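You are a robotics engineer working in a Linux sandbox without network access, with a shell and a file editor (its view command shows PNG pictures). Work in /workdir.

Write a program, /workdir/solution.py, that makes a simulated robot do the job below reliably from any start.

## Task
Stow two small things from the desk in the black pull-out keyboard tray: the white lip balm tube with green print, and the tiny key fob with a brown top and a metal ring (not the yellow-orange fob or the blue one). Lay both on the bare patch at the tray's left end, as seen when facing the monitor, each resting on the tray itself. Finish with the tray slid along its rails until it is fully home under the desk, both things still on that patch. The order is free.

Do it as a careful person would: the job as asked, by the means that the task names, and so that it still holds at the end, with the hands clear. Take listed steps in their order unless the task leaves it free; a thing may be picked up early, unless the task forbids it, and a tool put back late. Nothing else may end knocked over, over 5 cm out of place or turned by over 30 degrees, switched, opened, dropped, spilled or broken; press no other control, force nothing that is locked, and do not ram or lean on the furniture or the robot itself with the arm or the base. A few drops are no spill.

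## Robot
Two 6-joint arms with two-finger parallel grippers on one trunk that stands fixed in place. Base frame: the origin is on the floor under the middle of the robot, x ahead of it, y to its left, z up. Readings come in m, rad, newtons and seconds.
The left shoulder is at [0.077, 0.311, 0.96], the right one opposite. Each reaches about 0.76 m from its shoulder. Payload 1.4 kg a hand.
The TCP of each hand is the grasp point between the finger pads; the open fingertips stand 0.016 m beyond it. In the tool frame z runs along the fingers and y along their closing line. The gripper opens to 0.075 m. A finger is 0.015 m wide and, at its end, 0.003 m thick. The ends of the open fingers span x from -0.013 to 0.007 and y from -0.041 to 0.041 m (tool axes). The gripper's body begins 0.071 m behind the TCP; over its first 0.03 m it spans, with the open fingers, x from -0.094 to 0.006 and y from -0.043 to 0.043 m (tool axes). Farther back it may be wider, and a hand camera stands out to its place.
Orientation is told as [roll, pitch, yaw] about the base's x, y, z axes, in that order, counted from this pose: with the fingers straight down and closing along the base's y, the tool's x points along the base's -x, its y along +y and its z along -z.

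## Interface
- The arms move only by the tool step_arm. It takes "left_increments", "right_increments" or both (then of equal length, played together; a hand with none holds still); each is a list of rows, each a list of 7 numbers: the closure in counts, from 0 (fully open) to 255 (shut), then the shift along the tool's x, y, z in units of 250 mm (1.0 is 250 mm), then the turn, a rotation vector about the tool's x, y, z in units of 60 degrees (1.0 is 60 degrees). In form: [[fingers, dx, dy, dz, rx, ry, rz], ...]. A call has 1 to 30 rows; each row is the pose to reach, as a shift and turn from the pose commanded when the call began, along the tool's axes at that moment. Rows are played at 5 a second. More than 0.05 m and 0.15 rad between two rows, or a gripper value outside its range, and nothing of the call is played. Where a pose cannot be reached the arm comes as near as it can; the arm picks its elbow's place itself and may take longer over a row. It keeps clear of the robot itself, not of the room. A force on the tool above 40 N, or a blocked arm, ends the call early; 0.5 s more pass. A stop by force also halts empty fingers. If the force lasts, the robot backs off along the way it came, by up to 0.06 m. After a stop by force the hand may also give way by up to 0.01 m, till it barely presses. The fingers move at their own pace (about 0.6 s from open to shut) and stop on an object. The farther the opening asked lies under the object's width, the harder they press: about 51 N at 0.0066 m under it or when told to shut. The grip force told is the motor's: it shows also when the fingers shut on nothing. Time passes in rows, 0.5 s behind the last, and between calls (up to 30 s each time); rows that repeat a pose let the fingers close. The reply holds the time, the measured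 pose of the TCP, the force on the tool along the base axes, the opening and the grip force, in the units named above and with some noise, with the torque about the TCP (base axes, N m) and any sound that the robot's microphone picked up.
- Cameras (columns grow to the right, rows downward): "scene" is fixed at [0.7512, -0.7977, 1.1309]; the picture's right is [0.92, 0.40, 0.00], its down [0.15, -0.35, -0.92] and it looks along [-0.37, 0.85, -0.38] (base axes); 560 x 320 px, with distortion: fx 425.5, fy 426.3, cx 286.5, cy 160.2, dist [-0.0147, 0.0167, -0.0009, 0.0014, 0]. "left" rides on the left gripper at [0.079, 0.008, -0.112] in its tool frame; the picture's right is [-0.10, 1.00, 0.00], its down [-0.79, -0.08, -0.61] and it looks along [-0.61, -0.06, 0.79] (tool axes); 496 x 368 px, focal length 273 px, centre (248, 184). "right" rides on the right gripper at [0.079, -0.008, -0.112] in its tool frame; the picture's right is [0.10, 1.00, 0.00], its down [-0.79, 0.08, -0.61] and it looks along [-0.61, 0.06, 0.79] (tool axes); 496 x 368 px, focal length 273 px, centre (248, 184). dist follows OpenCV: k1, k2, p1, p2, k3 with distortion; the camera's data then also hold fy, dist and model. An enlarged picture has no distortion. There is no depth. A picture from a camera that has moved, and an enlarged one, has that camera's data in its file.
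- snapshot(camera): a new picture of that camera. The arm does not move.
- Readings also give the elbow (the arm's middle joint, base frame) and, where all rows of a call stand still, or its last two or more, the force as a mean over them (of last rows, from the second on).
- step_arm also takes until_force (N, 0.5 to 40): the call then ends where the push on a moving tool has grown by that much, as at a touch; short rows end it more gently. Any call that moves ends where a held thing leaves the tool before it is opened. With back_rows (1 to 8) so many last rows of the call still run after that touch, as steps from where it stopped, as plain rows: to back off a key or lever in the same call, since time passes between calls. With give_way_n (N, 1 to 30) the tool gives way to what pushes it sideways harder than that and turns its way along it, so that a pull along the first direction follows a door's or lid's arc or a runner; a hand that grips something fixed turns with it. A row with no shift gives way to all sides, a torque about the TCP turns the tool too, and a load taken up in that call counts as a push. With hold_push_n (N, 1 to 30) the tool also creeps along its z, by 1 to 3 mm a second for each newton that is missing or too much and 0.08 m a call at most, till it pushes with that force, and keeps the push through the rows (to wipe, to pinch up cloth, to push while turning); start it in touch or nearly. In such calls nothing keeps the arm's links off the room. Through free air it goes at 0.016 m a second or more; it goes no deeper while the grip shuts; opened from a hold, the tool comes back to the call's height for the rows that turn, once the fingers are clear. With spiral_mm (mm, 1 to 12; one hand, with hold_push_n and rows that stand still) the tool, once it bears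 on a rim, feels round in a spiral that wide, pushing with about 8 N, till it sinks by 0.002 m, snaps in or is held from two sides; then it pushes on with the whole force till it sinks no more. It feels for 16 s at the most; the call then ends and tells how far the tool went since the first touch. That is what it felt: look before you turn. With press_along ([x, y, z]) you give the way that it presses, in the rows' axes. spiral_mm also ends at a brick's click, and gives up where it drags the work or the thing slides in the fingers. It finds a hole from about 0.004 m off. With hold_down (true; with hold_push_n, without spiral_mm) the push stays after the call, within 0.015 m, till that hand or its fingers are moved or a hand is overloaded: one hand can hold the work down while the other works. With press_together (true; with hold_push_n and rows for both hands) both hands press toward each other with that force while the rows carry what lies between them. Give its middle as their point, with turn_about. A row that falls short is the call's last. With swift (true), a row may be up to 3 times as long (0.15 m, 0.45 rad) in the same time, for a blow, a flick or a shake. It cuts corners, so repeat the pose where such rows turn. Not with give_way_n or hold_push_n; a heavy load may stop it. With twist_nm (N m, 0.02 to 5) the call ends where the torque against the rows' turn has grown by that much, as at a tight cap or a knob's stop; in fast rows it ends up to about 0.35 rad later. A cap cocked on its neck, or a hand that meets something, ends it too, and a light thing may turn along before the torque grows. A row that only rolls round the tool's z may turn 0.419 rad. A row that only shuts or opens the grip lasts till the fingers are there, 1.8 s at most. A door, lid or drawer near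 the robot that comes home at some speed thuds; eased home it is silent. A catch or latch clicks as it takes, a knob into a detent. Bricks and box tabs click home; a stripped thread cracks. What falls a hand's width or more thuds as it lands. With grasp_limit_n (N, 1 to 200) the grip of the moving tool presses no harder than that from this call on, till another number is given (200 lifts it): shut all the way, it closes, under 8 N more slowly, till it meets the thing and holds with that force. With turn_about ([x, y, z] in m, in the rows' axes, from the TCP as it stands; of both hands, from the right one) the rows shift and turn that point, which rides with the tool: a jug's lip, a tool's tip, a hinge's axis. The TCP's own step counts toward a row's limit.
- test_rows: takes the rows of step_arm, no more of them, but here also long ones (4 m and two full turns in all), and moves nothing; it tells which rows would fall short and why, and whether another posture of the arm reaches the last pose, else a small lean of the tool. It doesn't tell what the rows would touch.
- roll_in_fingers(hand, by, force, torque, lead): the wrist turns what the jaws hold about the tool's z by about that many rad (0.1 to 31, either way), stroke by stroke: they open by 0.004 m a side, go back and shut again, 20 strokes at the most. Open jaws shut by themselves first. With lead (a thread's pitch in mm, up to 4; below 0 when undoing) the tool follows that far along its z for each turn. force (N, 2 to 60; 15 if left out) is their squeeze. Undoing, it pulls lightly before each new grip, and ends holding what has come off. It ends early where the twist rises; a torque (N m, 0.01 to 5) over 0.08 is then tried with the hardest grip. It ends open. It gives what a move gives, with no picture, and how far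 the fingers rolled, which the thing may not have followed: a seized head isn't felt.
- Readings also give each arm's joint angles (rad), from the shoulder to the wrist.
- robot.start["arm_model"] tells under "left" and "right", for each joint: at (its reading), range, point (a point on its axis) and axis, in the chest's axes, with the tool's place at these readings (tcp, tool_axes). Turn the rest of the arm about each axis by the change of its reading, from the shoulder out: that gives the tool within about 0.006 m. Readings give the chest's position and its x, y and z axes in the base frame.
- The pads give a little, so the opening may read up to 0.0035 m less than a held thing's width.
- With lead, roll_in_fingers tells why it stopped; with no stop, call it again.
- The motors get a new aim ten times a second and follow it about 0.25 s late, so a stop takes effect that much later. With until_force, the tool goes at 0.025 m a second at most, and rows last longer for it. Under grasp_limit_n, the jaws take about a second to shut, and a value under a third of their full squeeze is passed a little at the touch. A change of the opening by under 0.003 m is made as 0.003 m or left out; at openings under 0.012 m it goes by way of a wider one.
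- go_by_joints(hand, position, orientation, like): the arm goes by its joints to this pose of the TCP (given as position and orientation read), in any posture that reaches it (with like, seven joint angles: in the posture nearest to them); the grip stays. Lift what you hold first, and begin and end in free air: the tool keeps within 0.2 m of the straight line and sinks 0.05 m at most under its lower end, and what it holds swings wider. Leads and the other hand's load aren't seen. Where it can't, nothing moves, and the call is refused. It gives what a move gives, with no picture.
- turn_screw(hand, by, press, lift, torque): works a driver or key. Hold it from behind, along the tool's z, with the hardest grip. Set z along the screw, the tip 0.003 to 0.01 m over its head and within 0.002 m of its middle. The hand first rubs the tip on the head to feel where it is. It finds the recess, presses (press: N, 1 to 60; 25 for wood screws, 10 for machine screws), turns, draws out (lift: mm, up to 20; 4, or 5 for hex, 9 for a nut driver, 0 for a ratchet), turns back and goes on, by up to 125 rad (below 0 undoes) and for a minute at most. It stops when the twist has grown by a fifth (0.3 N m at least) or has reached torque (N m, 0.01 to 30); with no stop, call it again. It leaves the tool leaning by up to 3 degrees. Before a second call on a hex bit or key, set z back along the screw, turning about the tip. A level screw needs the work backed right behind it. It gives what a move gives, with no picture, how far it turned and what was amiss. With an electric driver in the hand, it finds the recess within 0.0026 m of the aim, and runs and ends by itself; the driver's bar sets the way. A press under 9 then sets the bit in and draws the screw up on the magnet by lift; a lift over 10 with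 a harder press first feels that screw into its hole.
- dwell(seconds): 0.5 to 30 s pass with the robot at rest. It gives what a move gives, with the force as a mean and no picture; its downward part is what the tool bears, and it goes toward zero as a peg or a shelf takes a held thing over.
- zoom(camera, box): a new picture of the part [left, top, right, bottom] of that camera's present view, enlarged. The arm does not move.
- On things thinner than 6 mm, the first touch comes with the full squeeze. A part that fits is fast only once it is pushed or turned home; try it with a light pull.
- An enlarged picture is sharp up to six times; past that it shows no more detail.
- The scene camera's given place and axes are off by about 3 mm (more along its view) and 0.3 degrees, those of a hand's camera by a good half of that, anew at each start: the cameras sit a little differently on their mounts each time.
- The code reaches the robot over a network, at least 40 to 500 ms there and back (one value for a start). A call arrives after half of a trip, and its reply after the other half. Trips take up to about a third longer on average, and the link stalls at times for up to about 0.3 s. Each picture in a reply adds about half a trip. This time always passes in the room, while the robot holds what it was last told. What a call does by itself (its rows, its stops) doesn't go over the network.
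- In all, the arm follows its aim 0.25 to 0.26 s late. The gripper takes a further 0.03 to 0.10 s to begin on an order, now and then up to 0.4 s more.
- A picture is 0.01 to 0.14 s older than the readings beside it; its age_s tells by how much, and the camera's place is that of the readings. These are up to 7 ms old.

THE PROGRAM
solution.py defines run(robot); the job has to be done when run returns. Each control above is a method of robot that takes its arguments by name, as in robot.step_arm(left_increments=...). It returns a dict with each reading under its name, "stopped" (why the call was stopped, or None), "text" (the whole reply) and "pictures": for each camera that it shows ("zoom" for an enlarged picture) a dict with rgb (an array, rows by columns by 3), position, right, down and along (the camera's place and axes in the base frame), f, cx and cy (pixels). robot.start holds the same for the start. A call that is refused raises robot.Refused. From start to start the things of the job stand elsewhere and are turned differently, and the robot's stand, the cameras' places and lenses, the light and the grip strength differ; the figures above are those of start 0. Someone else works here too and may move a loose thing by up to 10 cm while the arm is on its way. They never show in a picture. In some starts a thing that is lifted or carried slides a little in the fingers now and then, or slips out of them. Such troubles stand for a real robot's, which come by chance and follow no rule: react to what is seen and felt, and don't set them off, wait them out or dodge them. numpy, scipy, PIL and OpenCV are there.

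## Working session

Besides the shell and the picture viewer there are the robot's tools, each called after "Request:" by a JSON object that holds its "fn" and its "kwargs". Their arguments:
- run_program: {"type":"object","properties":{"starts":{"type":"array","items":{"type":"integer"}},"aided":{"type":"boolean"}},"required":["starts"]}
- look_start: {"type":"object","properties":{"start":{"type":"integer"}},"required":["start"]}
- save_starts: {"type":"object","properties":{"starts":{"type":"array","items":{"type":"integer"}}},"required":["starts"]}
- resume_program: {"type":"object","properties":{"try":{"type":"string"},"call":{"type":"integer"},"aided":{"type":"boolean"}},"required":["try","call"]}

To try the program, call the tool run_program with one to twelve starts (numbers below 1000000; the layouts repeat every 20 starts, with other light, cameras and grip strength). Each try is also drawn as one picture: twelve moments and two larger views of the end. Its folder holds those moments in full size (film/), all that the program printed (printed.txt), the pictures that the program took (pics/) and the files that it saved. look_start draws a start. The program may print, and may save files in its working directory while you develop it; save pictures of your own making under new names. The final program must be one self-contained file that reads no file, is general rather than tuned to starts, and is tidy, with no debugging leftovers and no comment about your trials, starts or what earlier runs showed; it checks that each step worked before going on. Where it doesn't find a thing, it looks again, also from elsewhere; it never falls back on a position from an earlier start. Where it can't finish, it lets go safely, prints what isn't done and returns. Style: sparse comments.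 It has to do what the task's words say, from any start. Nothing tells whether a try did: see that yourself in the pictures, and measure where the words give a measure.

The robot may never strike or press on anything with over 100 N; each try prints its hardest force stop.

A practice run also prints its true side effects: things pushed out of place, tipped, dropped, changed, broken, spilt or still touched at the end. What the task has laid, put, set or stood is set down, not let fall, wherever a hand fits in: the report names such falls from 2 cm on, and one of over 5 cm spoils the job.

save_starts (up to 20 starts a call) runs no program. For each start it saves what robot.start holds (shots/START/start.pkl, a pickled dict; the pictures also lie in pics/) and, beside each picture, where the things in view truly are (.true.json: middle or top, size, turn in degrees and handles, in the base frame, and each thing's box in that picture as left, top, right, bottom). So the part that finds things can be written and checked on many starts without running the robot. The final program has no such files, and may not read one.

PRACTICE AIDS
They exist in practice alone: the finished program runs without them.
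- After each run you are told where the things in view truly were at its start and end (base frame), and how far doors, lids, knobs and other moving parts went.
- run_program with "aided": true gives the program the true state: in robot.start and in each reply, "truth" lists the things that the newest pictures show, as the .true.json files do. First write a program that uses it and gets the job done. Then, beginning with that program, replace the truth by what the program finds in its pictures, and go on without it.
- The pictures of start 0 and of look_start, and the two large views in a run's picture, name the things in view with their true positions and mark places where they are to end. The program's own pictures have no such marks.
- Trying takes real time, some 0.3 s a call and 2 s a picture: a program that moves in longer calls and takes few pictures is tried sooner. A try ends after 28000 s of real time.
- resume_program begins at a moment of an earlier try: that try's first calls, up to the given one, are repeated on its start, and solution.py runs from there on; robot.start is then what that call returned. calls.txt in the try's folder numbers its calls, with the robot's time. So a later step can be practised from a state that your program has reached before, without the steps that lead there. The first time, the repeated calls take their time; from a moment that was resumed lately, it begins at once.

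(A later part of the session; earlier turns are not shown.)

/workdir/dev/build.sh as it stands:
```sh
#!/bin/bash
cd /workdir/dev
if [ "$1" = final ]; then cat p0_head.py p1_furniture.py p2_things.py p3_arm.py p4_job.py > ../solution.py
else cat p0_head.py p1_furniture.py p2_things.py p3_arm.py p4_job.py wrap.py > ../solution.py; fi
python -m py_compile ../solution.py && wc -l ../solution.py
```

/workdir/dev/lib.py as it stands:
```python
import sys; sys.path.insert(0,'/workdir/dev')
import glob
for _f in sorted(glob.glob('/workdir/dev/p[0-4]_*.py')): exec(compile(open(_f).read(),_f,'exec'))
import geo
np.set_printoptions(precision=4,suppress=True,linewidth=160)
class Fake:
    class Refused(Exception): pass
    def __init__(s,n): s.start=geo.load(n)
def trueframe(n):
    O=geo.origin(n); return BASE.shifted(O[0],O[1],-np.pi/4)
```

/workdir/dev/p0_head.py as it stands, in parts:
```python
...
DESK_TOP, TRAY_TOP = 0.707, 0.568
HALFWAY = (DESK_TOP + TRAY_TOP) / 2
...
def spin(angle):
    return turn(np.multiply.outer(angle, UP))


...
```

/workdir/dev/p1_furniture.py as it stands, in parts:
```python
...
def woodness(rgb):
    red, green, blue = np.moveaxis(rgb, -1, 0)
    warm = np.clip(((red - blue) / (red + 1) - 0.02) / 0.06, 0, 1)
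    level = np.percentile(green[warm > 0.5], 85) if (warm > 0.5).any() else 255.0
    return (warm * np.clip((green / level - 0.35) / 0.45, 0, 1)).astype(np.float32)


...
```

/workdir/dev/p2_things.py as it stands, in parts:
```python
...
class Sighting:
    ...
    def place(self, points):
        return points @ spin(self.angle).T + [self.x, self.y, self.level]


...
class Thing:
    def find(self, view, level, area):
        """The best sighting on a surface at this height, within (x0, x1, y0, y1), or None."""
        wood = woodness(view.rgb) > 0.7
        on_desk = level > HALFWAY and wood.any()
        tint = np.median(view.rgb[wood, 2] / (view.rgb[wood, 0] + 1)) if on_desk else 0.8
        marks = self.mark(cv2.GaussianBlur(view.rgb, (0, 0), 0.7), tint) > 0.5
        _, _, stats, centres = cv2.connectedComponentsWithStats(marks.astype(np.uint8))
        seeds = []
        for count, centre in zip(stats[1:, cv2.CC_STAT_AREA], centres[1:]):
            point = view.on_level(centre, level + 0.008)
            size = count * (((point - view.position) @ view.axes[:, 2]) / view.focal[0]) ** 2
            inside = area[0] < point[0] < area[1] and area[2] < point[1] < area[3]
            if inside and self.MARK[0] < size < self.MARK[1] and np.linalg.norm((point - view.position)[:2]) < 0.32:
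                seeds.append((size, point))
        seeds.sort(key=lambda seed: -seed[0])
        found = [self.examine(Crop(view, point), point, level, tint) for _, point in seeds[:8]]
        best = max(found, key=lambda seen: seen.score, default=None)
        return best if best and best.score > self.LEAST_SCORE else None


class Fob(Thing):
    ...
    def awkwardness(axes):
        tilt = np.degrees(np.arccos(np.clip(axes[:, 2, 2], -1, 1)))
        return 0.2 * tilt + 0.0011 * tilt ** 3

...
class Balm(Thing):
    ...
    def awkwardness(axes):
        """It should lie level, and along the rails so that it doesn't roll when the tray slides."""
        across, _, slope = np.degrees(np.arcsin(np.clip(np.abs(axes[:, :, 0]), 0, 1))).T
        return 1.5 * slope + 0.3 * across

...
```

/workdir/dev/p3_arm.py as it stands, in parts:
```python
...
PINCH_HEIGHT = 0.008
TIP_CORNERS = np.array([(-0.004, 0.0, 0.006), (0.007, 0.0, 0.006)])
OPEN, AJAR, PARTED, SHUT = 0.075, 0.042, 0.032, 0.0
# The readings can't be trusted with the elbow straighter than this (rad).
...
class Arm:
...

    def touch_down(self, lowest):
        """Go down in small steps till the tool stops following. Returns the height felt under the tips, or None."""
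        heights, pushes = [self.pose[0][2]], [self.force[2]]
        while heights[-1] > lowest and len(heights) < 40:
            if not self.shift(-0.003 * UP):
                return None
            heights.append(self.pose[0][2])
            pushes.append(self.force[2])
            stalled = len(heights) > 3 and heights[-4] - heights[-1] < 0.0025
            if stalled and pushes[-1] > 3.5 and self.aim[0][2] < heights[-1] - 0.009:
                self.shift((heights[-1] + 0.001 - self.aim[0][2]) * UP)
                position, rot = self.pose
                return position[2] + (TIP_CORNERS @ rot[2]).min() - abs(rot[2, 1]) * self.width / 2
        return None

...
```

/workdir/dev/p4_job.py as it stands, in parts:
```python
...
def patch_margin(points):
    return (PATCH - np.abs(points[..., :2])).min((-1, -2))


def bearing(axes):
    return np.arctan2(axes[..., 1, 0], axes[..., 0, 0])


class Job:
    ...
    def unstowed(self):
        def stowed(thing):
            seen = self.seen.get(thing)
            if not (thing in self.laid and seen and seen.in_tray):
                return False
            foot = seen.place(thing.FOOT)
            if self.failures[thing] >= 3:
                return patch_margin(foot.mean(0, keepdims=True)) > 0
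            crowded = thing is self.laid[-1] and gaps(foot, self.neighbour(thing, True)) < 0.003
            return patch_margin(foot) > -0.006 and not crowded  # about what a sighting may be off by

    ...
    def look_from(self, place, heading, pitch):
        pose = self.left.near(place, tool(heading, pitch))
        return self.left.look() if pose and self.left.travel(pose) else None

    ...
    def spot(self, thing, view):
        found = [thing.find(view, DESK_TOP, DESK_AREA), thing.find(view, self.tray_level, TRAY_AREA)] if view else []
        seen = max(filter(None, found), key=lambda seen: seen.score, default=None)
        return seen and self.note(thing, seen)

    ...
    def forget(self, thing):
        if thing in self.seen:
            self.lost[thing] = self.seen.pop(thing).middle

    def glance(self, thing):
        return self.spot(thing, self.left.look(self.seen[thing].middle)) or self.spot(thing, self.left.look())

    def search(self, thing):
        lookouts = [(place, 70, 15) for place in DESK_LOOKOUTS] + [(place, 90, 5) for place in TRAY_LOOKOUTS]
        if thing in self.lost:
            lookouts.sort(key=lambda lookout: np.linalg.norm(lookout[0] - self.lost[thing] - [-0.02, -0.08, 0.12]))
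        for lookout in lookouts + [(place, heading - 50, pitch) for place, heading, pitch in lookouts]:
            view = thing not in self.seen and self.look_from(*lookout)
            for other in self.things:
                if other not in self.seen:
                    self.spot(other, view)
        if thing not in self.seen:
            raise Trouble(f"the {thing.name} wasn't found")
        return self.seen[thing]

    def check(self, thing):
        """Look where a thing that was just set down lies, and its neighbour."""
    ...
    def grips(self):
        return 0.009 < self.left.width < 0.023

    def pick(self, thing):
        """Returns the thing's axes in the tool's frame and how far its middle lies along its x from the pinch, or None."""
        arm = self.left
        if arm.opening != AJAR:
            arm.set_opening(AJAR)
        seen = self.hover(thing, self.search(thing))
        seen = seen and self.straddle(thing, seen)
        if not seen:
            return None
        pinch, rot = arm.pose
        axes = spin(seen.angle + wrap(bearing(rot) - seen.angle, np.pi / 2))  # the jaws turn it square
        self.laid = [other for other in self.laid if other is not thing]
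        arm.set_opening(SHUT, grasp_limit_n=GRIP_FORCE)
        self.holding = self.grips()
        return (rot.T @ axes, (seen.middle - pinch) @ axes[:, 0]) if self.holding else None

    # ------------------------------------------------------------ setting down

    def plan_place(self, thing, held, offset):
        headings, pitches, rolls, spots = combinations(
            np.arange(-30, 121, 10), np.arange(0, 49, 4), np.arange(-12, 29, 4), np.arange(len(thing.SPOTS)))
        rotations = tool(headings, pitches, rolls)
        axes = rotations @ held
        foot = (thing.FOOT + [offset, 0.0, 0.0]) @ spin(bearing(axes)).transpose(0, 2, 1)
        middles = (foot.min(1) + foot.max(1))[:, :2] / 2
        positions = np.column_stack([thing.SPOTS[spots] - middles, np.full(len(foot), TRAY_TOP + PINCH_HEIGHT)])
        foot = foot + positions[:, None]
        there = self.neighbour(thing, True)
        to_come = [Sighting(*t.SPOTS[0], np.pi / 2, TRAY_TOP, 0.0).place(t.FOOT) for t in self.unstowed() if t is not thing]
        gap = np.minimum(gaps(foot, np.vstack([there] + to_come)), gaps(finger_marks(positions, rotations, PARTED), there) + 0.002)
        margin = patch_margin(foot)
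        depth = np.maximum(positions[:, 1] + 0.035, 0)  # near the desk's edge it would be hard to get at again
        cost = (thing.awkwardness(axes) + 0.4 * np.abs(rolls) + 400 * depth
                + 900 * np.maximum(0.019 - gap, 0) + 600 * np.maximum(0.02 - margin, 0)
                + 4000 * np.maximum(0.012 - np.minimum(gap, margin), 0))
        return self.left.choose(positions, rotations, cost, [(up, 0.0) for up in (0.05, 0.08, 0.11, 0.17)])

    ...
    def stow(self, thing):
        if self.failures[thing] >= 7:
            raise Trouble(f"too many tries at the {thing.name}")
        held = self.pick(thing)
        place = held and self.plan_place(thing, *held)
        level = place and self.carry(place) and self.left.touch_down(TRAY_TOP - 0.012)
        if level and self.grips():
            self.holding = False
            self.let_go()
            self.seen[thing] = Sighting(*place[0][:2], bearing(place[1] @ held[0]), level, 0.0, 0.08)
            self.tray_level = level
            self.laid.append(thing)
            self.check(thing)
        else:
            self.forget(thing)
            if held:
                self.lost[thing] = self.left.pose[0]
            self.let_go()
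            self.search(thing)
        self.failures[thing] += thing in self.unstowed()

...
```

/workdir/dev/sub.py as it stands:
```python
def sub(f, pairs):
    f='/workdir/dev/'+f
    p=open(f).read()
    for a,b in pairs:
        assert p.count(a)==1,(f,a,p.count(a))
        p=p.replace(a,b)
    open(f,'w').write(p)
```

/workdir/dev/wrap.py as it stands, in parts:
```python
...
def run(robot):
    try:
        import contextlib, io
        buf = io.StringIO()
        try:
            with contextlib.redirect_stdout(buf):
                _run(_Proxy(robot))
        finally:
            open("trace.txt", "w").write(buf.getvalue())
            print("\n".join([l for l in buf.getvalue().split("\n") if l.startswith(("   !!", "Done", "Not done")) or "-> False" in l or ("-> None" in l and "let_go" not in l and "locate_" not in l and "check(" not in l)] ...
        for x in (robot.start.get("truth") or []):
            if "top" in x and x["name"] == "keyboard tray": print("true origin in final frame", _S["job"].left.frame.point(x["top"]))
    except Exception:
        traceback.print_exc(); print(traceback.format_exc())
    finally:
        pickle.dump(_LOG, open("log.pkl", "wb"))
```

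```bash
cd /workdir/dev; cat > /tmp/e.py <<'E'
from sub import sub
sub('p2_things.py',[
("""        wood = woodness(view.rgb) > 0.7
        on_desk = level > HALFWAY and wood.any()
        tint = np.median(view.rgb[wood, 2] / (view.rgb[wood, 0] + 1)) if on_desk else 0.8
""","""        wood = woodness(view.rgb) > 0.7
        on_desk = level > HALFWAY
        tint = np.median(view.rgb[wood, 2] / (view.rgb[wood, 0] + 1)) if on_desk and wood.any() else 0.8
"""),
("""            if inside and self.MARK[0] < size < self.MARK[1] and np.linalg.norm((point - view.position)[:2]) < 0.32:
""","""            near = np.linalg.norm((point - view.position)[:2]) < (0.32 if on_desk else 0.45)
            if inside and near and self.MARK[0] < size < self.MARK[1]:
"""),
])
sub('p3_arm.py',[
("""    def touch_down(self, lowest):
        \"\"\"Go down in small steps till the tool stops following. Returns the height felt under the tips, or None.\"\"\"
""","""    def touch_down(self, lowest, load=()):
        \"\"\"Go down in small steps till the tool stops following. Returns the height felt by tips or load, or None.\"\"\"
"""),
("""                return position[2] + (TIP_CORNERS @ rot[2]).min() - abs(rot[2, 1]) * self.width / 2
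""","""                tips = [(x, y * self.width / 2, 0.006) for x in (-0.004, 0.007) for y in (-1, 1)]
                return position[2] + (np.array([*tips, *load]) @ rot[2]).min()
"""),
("""TIP_CORNERS = np.array([(-0.004, 0.0, 0.006), (0.007, 0.0, 0.006)])
""",""),
])
sub('p4_job.py',[
("""            if not (thing in self.laid and seen and seen.in_tray):
                return False
            foot = seen.place(thing.FOOT)
            if self.failures[thing] >= 3:
                return patch_margin(foot.mean(0, keepdims=True)) > 0
""","""            if not (seen and seen.in_tray):
                return False
            foot = seen.place(thing.FOOT)
            if self.failures[thing] >= 3:
                return patch_margin(foot.mean(0, keepdims=True)) > 0
            if thing not in self.laid:
                return False
"""),
("""            view = thing not in self.seen and self.look_from(*lookout)
            for other in self.things:
                if other not in self.seen:
                    self.spot(other, view)
        if thing not in self.seen:
""","""            if thing in self.seen:
                break
            view = self.look_from(*lookout)
            for other in self.things:
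                if other not in self.seen:
                    self.spot(other, view)
        if thing not in self.seen:
"""),
("""        \"\"\"Returns the thing's axes in the tool's frame and how far its middle lies along its x from the pinch, or None.\"\"\"
""","""        \"\"\"Returns the thing's axes and footprint as held, in the tool's frame, or None.\"\"\"
"""),
("""        self.holding = self.grips()
        return (rot.T @ axes, (seen.middle - pinch) @ axes[:, 0]) if self.holding else None
""","""        self.holding = self.grips()
        foot = thing.FOOT + [(seen.middle - pinch) @ axes[:, 0], 0.0, -PINCH_HEIGHT]
        return (rot.T @ axes, foot @ axes.T @ rot) if self.holding else None
"""),
("""    def plan_place(self, thing, held, offset):
""","""    def plan_place(self, thing, held_axes, held_foot):
"""),
("""        axes = rotations @ held
        foot = (thing.FOOT + [offset, 0.0, 0.0]) @ spin(bearing(axes)).transpose(0, 2, 1)
""","""        foot = held_foot @ rotations.transpose(0, 2, 1)
        dip = -PINCH_HEIGHT - foot[..., 2].min(1)  # what hangs lower than the fingertips would touch first
"""),
("""        cost = (thing.awkwardness(axes) + 0.4 * np.abs(rolls) + 400 * depth
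""","""        cost = (thing.awkwardness(rotations @ held_axes) + 0.4 * np.abs(rolls) + 400 * depth + 1000 * np.maximum(dip, 0)
"""),
("""self.left.touch_down(TRAY_TOP - 0.012)
        if level and""","""self.left.touch_down(TRAY_TOP - 0.012, held[1])
        if level and"""),
])
sub('wrap.py',[
("""            print("\\n".join([l for l in buf.getvalue().split("\\n") if l.startswith(("   !!", "Done", "Not done")) or "-> False" in l or ("-> None" in l and "let_go" not in l and "locate_" not in l and "check(" not in l)][-12:])[-1500:])""",
 """            print("\\n".join([l.split(" |")[0][:110] for l in buf.getvalue().split("\\n") if l.startswith(("   !!", "Done", "Not done")) or "-> False" in l or ("-> None" in l and not any(k in l for k in ("let_go", "locate_", "check(", "spot(", "withdraw")))][-8:])[-700:])"""),
])
E
python /tmp/e.py && ./build.sh; cat /tmp/t.py
```

```text
exec(open('/workdir/dev/lib.py').read())
import time
def ang(rot):
    h, p, r = Rotation.from_matrix(rot @ FINGERS_DOWN).as_euler("ZYX", degrees=True)
    return f"({h:.0f},{-p:.0f},{-r:.0f})"
def bend(arm,pose):
    tcp,rot=arm.to_base(pose[0][None],pose[1][None]); return arm.chain.solve(tcp,rot)[1][0]
for n in map(int,sys.argv[1:]) if sys.argv[1:] else range(20):
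    j=Job(Fake(n)); f=trueframe(n); j.left.frame=j.right.frame=f
    th={}
    for c in ('scene','left','right'): th.update(geo.things(n,c))
    balm,fob=j.things
    k=th['brown key fob']; a=np.radians(k['yaw']-45)
    c=f.point(k['centre'])-spin(a)@[0.010,-0.011,0]
    sf=Sighting(c[0],c[1],a,DESK_TOP,1); sb=Sighting(-0.168,0.137,np.pi/2,DESK_TOP,1)
    j.seen={fob:sf,balm:sb}
    line=f'{n} base {f.point(j.left.chain.points[0])[:2].round(2)} '
    for t,s in ((balm,sb),(fob,sf)):
        t0=time.time()
        g=j.plan_grasp(t,s); held=g[1].T@spin(s.angle); t1=time.time()
        p=j.plan_place(t,held,0.0); t2=time.time()
        if p is None: line+=' NO PLACE'; continue
        ax=p[1]@held
        j.seen[t]=Sighting(*p[0][:2],np.arctan2(ax[1,0],ax[0,0]),TRAY_TOP,1); j.laid.append(t)
        cl=min(j.left.clearance(p[0]+np.outer([0,.04,.07,.1,.17],UP),np.tile(p[1],(5,1,1))))
        j.left.command=j.left.to_base(np.append(g[0][:2],CARRY_HEIGHT),g[1])
        e=j.left.near((-0.015,DESK_FRONT+0.03,CARRY_HEIGHT+0.012),p[1]); way=j.left.route(e,LOW_OVER_DESK)
        line+=f'| {g[0][:2].round(2)}{ang(g[1])} c{j.left.clearance(g[0][None],g[1][None])[0]:.3f} -> {p[0][:2].round(3)}{ang(p[1])} b{bend(j.left,p):.2f} tilt{np.degrees(np.arccos(ax[2,2])):.0f} yaw{np.degrees(bearing(ax)):.0f} c{cl:.3f} g{gaps(j.seen[t].place(t.FOOT),j.neighbour(t,True)):.3f} m{patch_margin(j.seen[t].place(t.FOOT)):.3f} w{len(way) if way else None} {t2-t0:.1f}s'
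    spot=j.right.near((0.025, TRAY_FRONT + 0.02, TRAY_TOP + 0.045), tool(90, 45))
    j.right.room=np.vstack([DESK,CLUTTER])
    pp=j.plan_push()
    e=pp(0.13,TRAY_TOP); far=j.right.clearance((e[0]+[0,.05,.025])[None],e[1][None])[0]
    print(line,'| feel',spot and ang(spot[1]),'push',pp(-0.15,TRAY_TOP)[0][0].round(2),ang(pp(-0.15,TRAY_TOP)[1]),ang(e[1]),f'b{bend(j.right,e):.2f} far{far:.3f}')Traceback (most recent call last):
  File "/tmp/e.py", line 1, in <module>
    from sub import sub
ModuleNotFoundError: No module named 'sub'
```

```bash
cd /workdir/dev; PYTHONPATH=. python /tmp/e.py && ./build.sh; cp /tmp/t.py plans.py; sed -i 's/p=j.plan_place(t,held,0.0)/p=j.plan_place(t,held,(t.FOOT-[0,0,PINCH_HEIGHT])@held.T)/' plans.py; (python plans.py 0 1 2 3 4 5 6 7 8 9 > /tmp/o1 &) ; python plans.py 10 11 12 13 14 15 16 17 18 19 > /tmp/o2; sleep 5; cat /tmp/o1 /tmp/o2 | awk -F'|' '{print $1 "|" $3}'
```

```text
1187 ../solution.py
0 base [-0.6  -0.01] | [-0.36  0.15](12,20,-0) c0.035 -> [ 0.007 -0.041](0,40,-0) b0.92 tilt20 yaw-0 c0.028 g0.019 m0.019 w1 1.4s 
1 base [-0.55 -0.06] | [-0.31  0.23](64,24,-5) c0.031 -> [ 0.013 -0.044](-30,28,-8) b1.01 tilt5 yaw151 c0.027 g0.018 m0.028 w1 1.1s 
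2 base [-0.5   0.04] | [-0.21  0.26](31,20,-0) c0.035 -> [ 0.009 -0.041](0,20,-0) b1.10 tilt0 yaw0 c0.032 g0.013 m0.017 w1 1.6s 
3 base [-0.55 -0.06] | [-0.32  0.24](130,28,-0) c0.032 -> [ 0.014 -0.055](-20,32,-0) b1.04 tilt4 yaw160 c0.028 g0.018 m0.025 w1 1.0s 
4 base [-0.55  0.04] | [-0.25  0.26](77,24,-0) c0.029 -> [ 0.013 -0.043](-20,32,-4) b1.04 tilt9 yaw162 c0.029 g0.016 m0.028 w1 1.3s 
5 base [-0.6  -0.01] | [-0.23  0.13](-36,20,0) c0.035 -> [ 0.012 -0.043](-20,40,-8) b0.88 tilt21 yaw163 c0.025 g0.015 m0.030 w1 2.8s 
6 base [-0.55 -0.01] | [-0.22  0.12](102,20,-0) c0.035 -> [ 0.008 -0.041](0,28,-0) b1.01 tilt8 yaw0 c0.032 g0.019 m0.018 w1 1.2s 
7 base [-0.55 -0.06] | [-0.24  0.27](78,20,-0) c0.034 -> [ 0.013 -0.043](-20,28,-4) b0.96 tilt9 yaw161 c0.028 g0.017 m0.028 w1 1.3s 
8 base [-0.55  0.04] | [-0.24  0.1 ](110,20,-0) c0.035 -> [ 0.008 -0.041](0,28,-0) b0.94 tilt8 yaw-0 c0.032 g0.019 m0.018 w1 1.1s 
9 base [-0.5  -0.06] | [-0.23  0.16](74,20,-0) c0.035 -> [ 0.019 -0.043](-20,28,-4) b1.34 tilt9 yaw161 c0.023 g0.017 m0.022 w1 1.3s 
10 base [-0.5  -0.01] | [-0.24  0.25](37,20,-0) c0.035 -> [ 0.009 -0.041](0,20,-0) b1.16 tilt0 yaw0 c0.032 g0.013 m0.017 w1 1.2s 
11 base [-0.5  -0.06] | [-0.31  0.26](24,-8,-5) c0.030 -> [ 0.012 -0.055](-20,12,-12) b0.95 tilt21 yaw159 c0.021 g0.010 m0.024 w1 1.5s 
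12 base [-0.5   0.04] | [-0.3   0.28](2,-8,-0) c0.022 -> [ 0.011 -0.043](-20,16,-8) b0.96 tilt25 yaw159 c0.023 g0.009 m0.030 w1 1.7s 
13 base [-0.55 -0.01] | [-0.19  0.27](1,20,0) c0.032 -> [ 0.013 -0.043](-20,28,-4) b0.96 tilt9 yaw161 c0.028 g0.017 m0.028 w1 1.0s 
14 base [-0.6  -0.01] | [-0.24  0.16](109,20,-0) c0.035 -> [ 0.012 -0.043](-20,40,-8) b0.88 tilt21 yaw163 c0.025 g0.015 m0.030 w1 2.7s 
15 base [-0.55 -0.01] | [-0.25  0.25](147,20,-0) c0.035 -> [ 0.008 -0.041](0,28,-0) b1.01 tilt8 yaw-0 c0.032 g0.019 m0.018 w1 0.9s 
16 base [-0.55 -0.06] | [-0.37  0.25](-18,-8,-10) c0.027 -> [ 0.015 -0.043](100,-0,16) b0.87 tilt27 yaw-76 c0.023 g0.012 m0.014 w1 2.5s 
17 base [-0.6  -0.01] | [-0.3   0.25](50,28,-5) c0.030 -> [ 0.006 -0.039](-10,40,-0) b0.92 tilt13 yaw-12 c0.028 g0.018 m0.017 w1 0.9s 
18 base [-0.55 -0.01] | [-0.33  0.17](-1,20,-0) c0.035 -> [ 0.008 -0.041](0,28,-0) b1.01 tilt8 yaw0 c0.032 g0.019 m0.018 w1 1.0s 
19 base [-0.55  0.04] | [-0.35  0.17](84,16,-5) c0.033 -> [ 0.012 -0.043](-30,28,-8) b0.96 tilt12 yaw151 c0.028 g0.018 m0.029 w1 1.3s 
```

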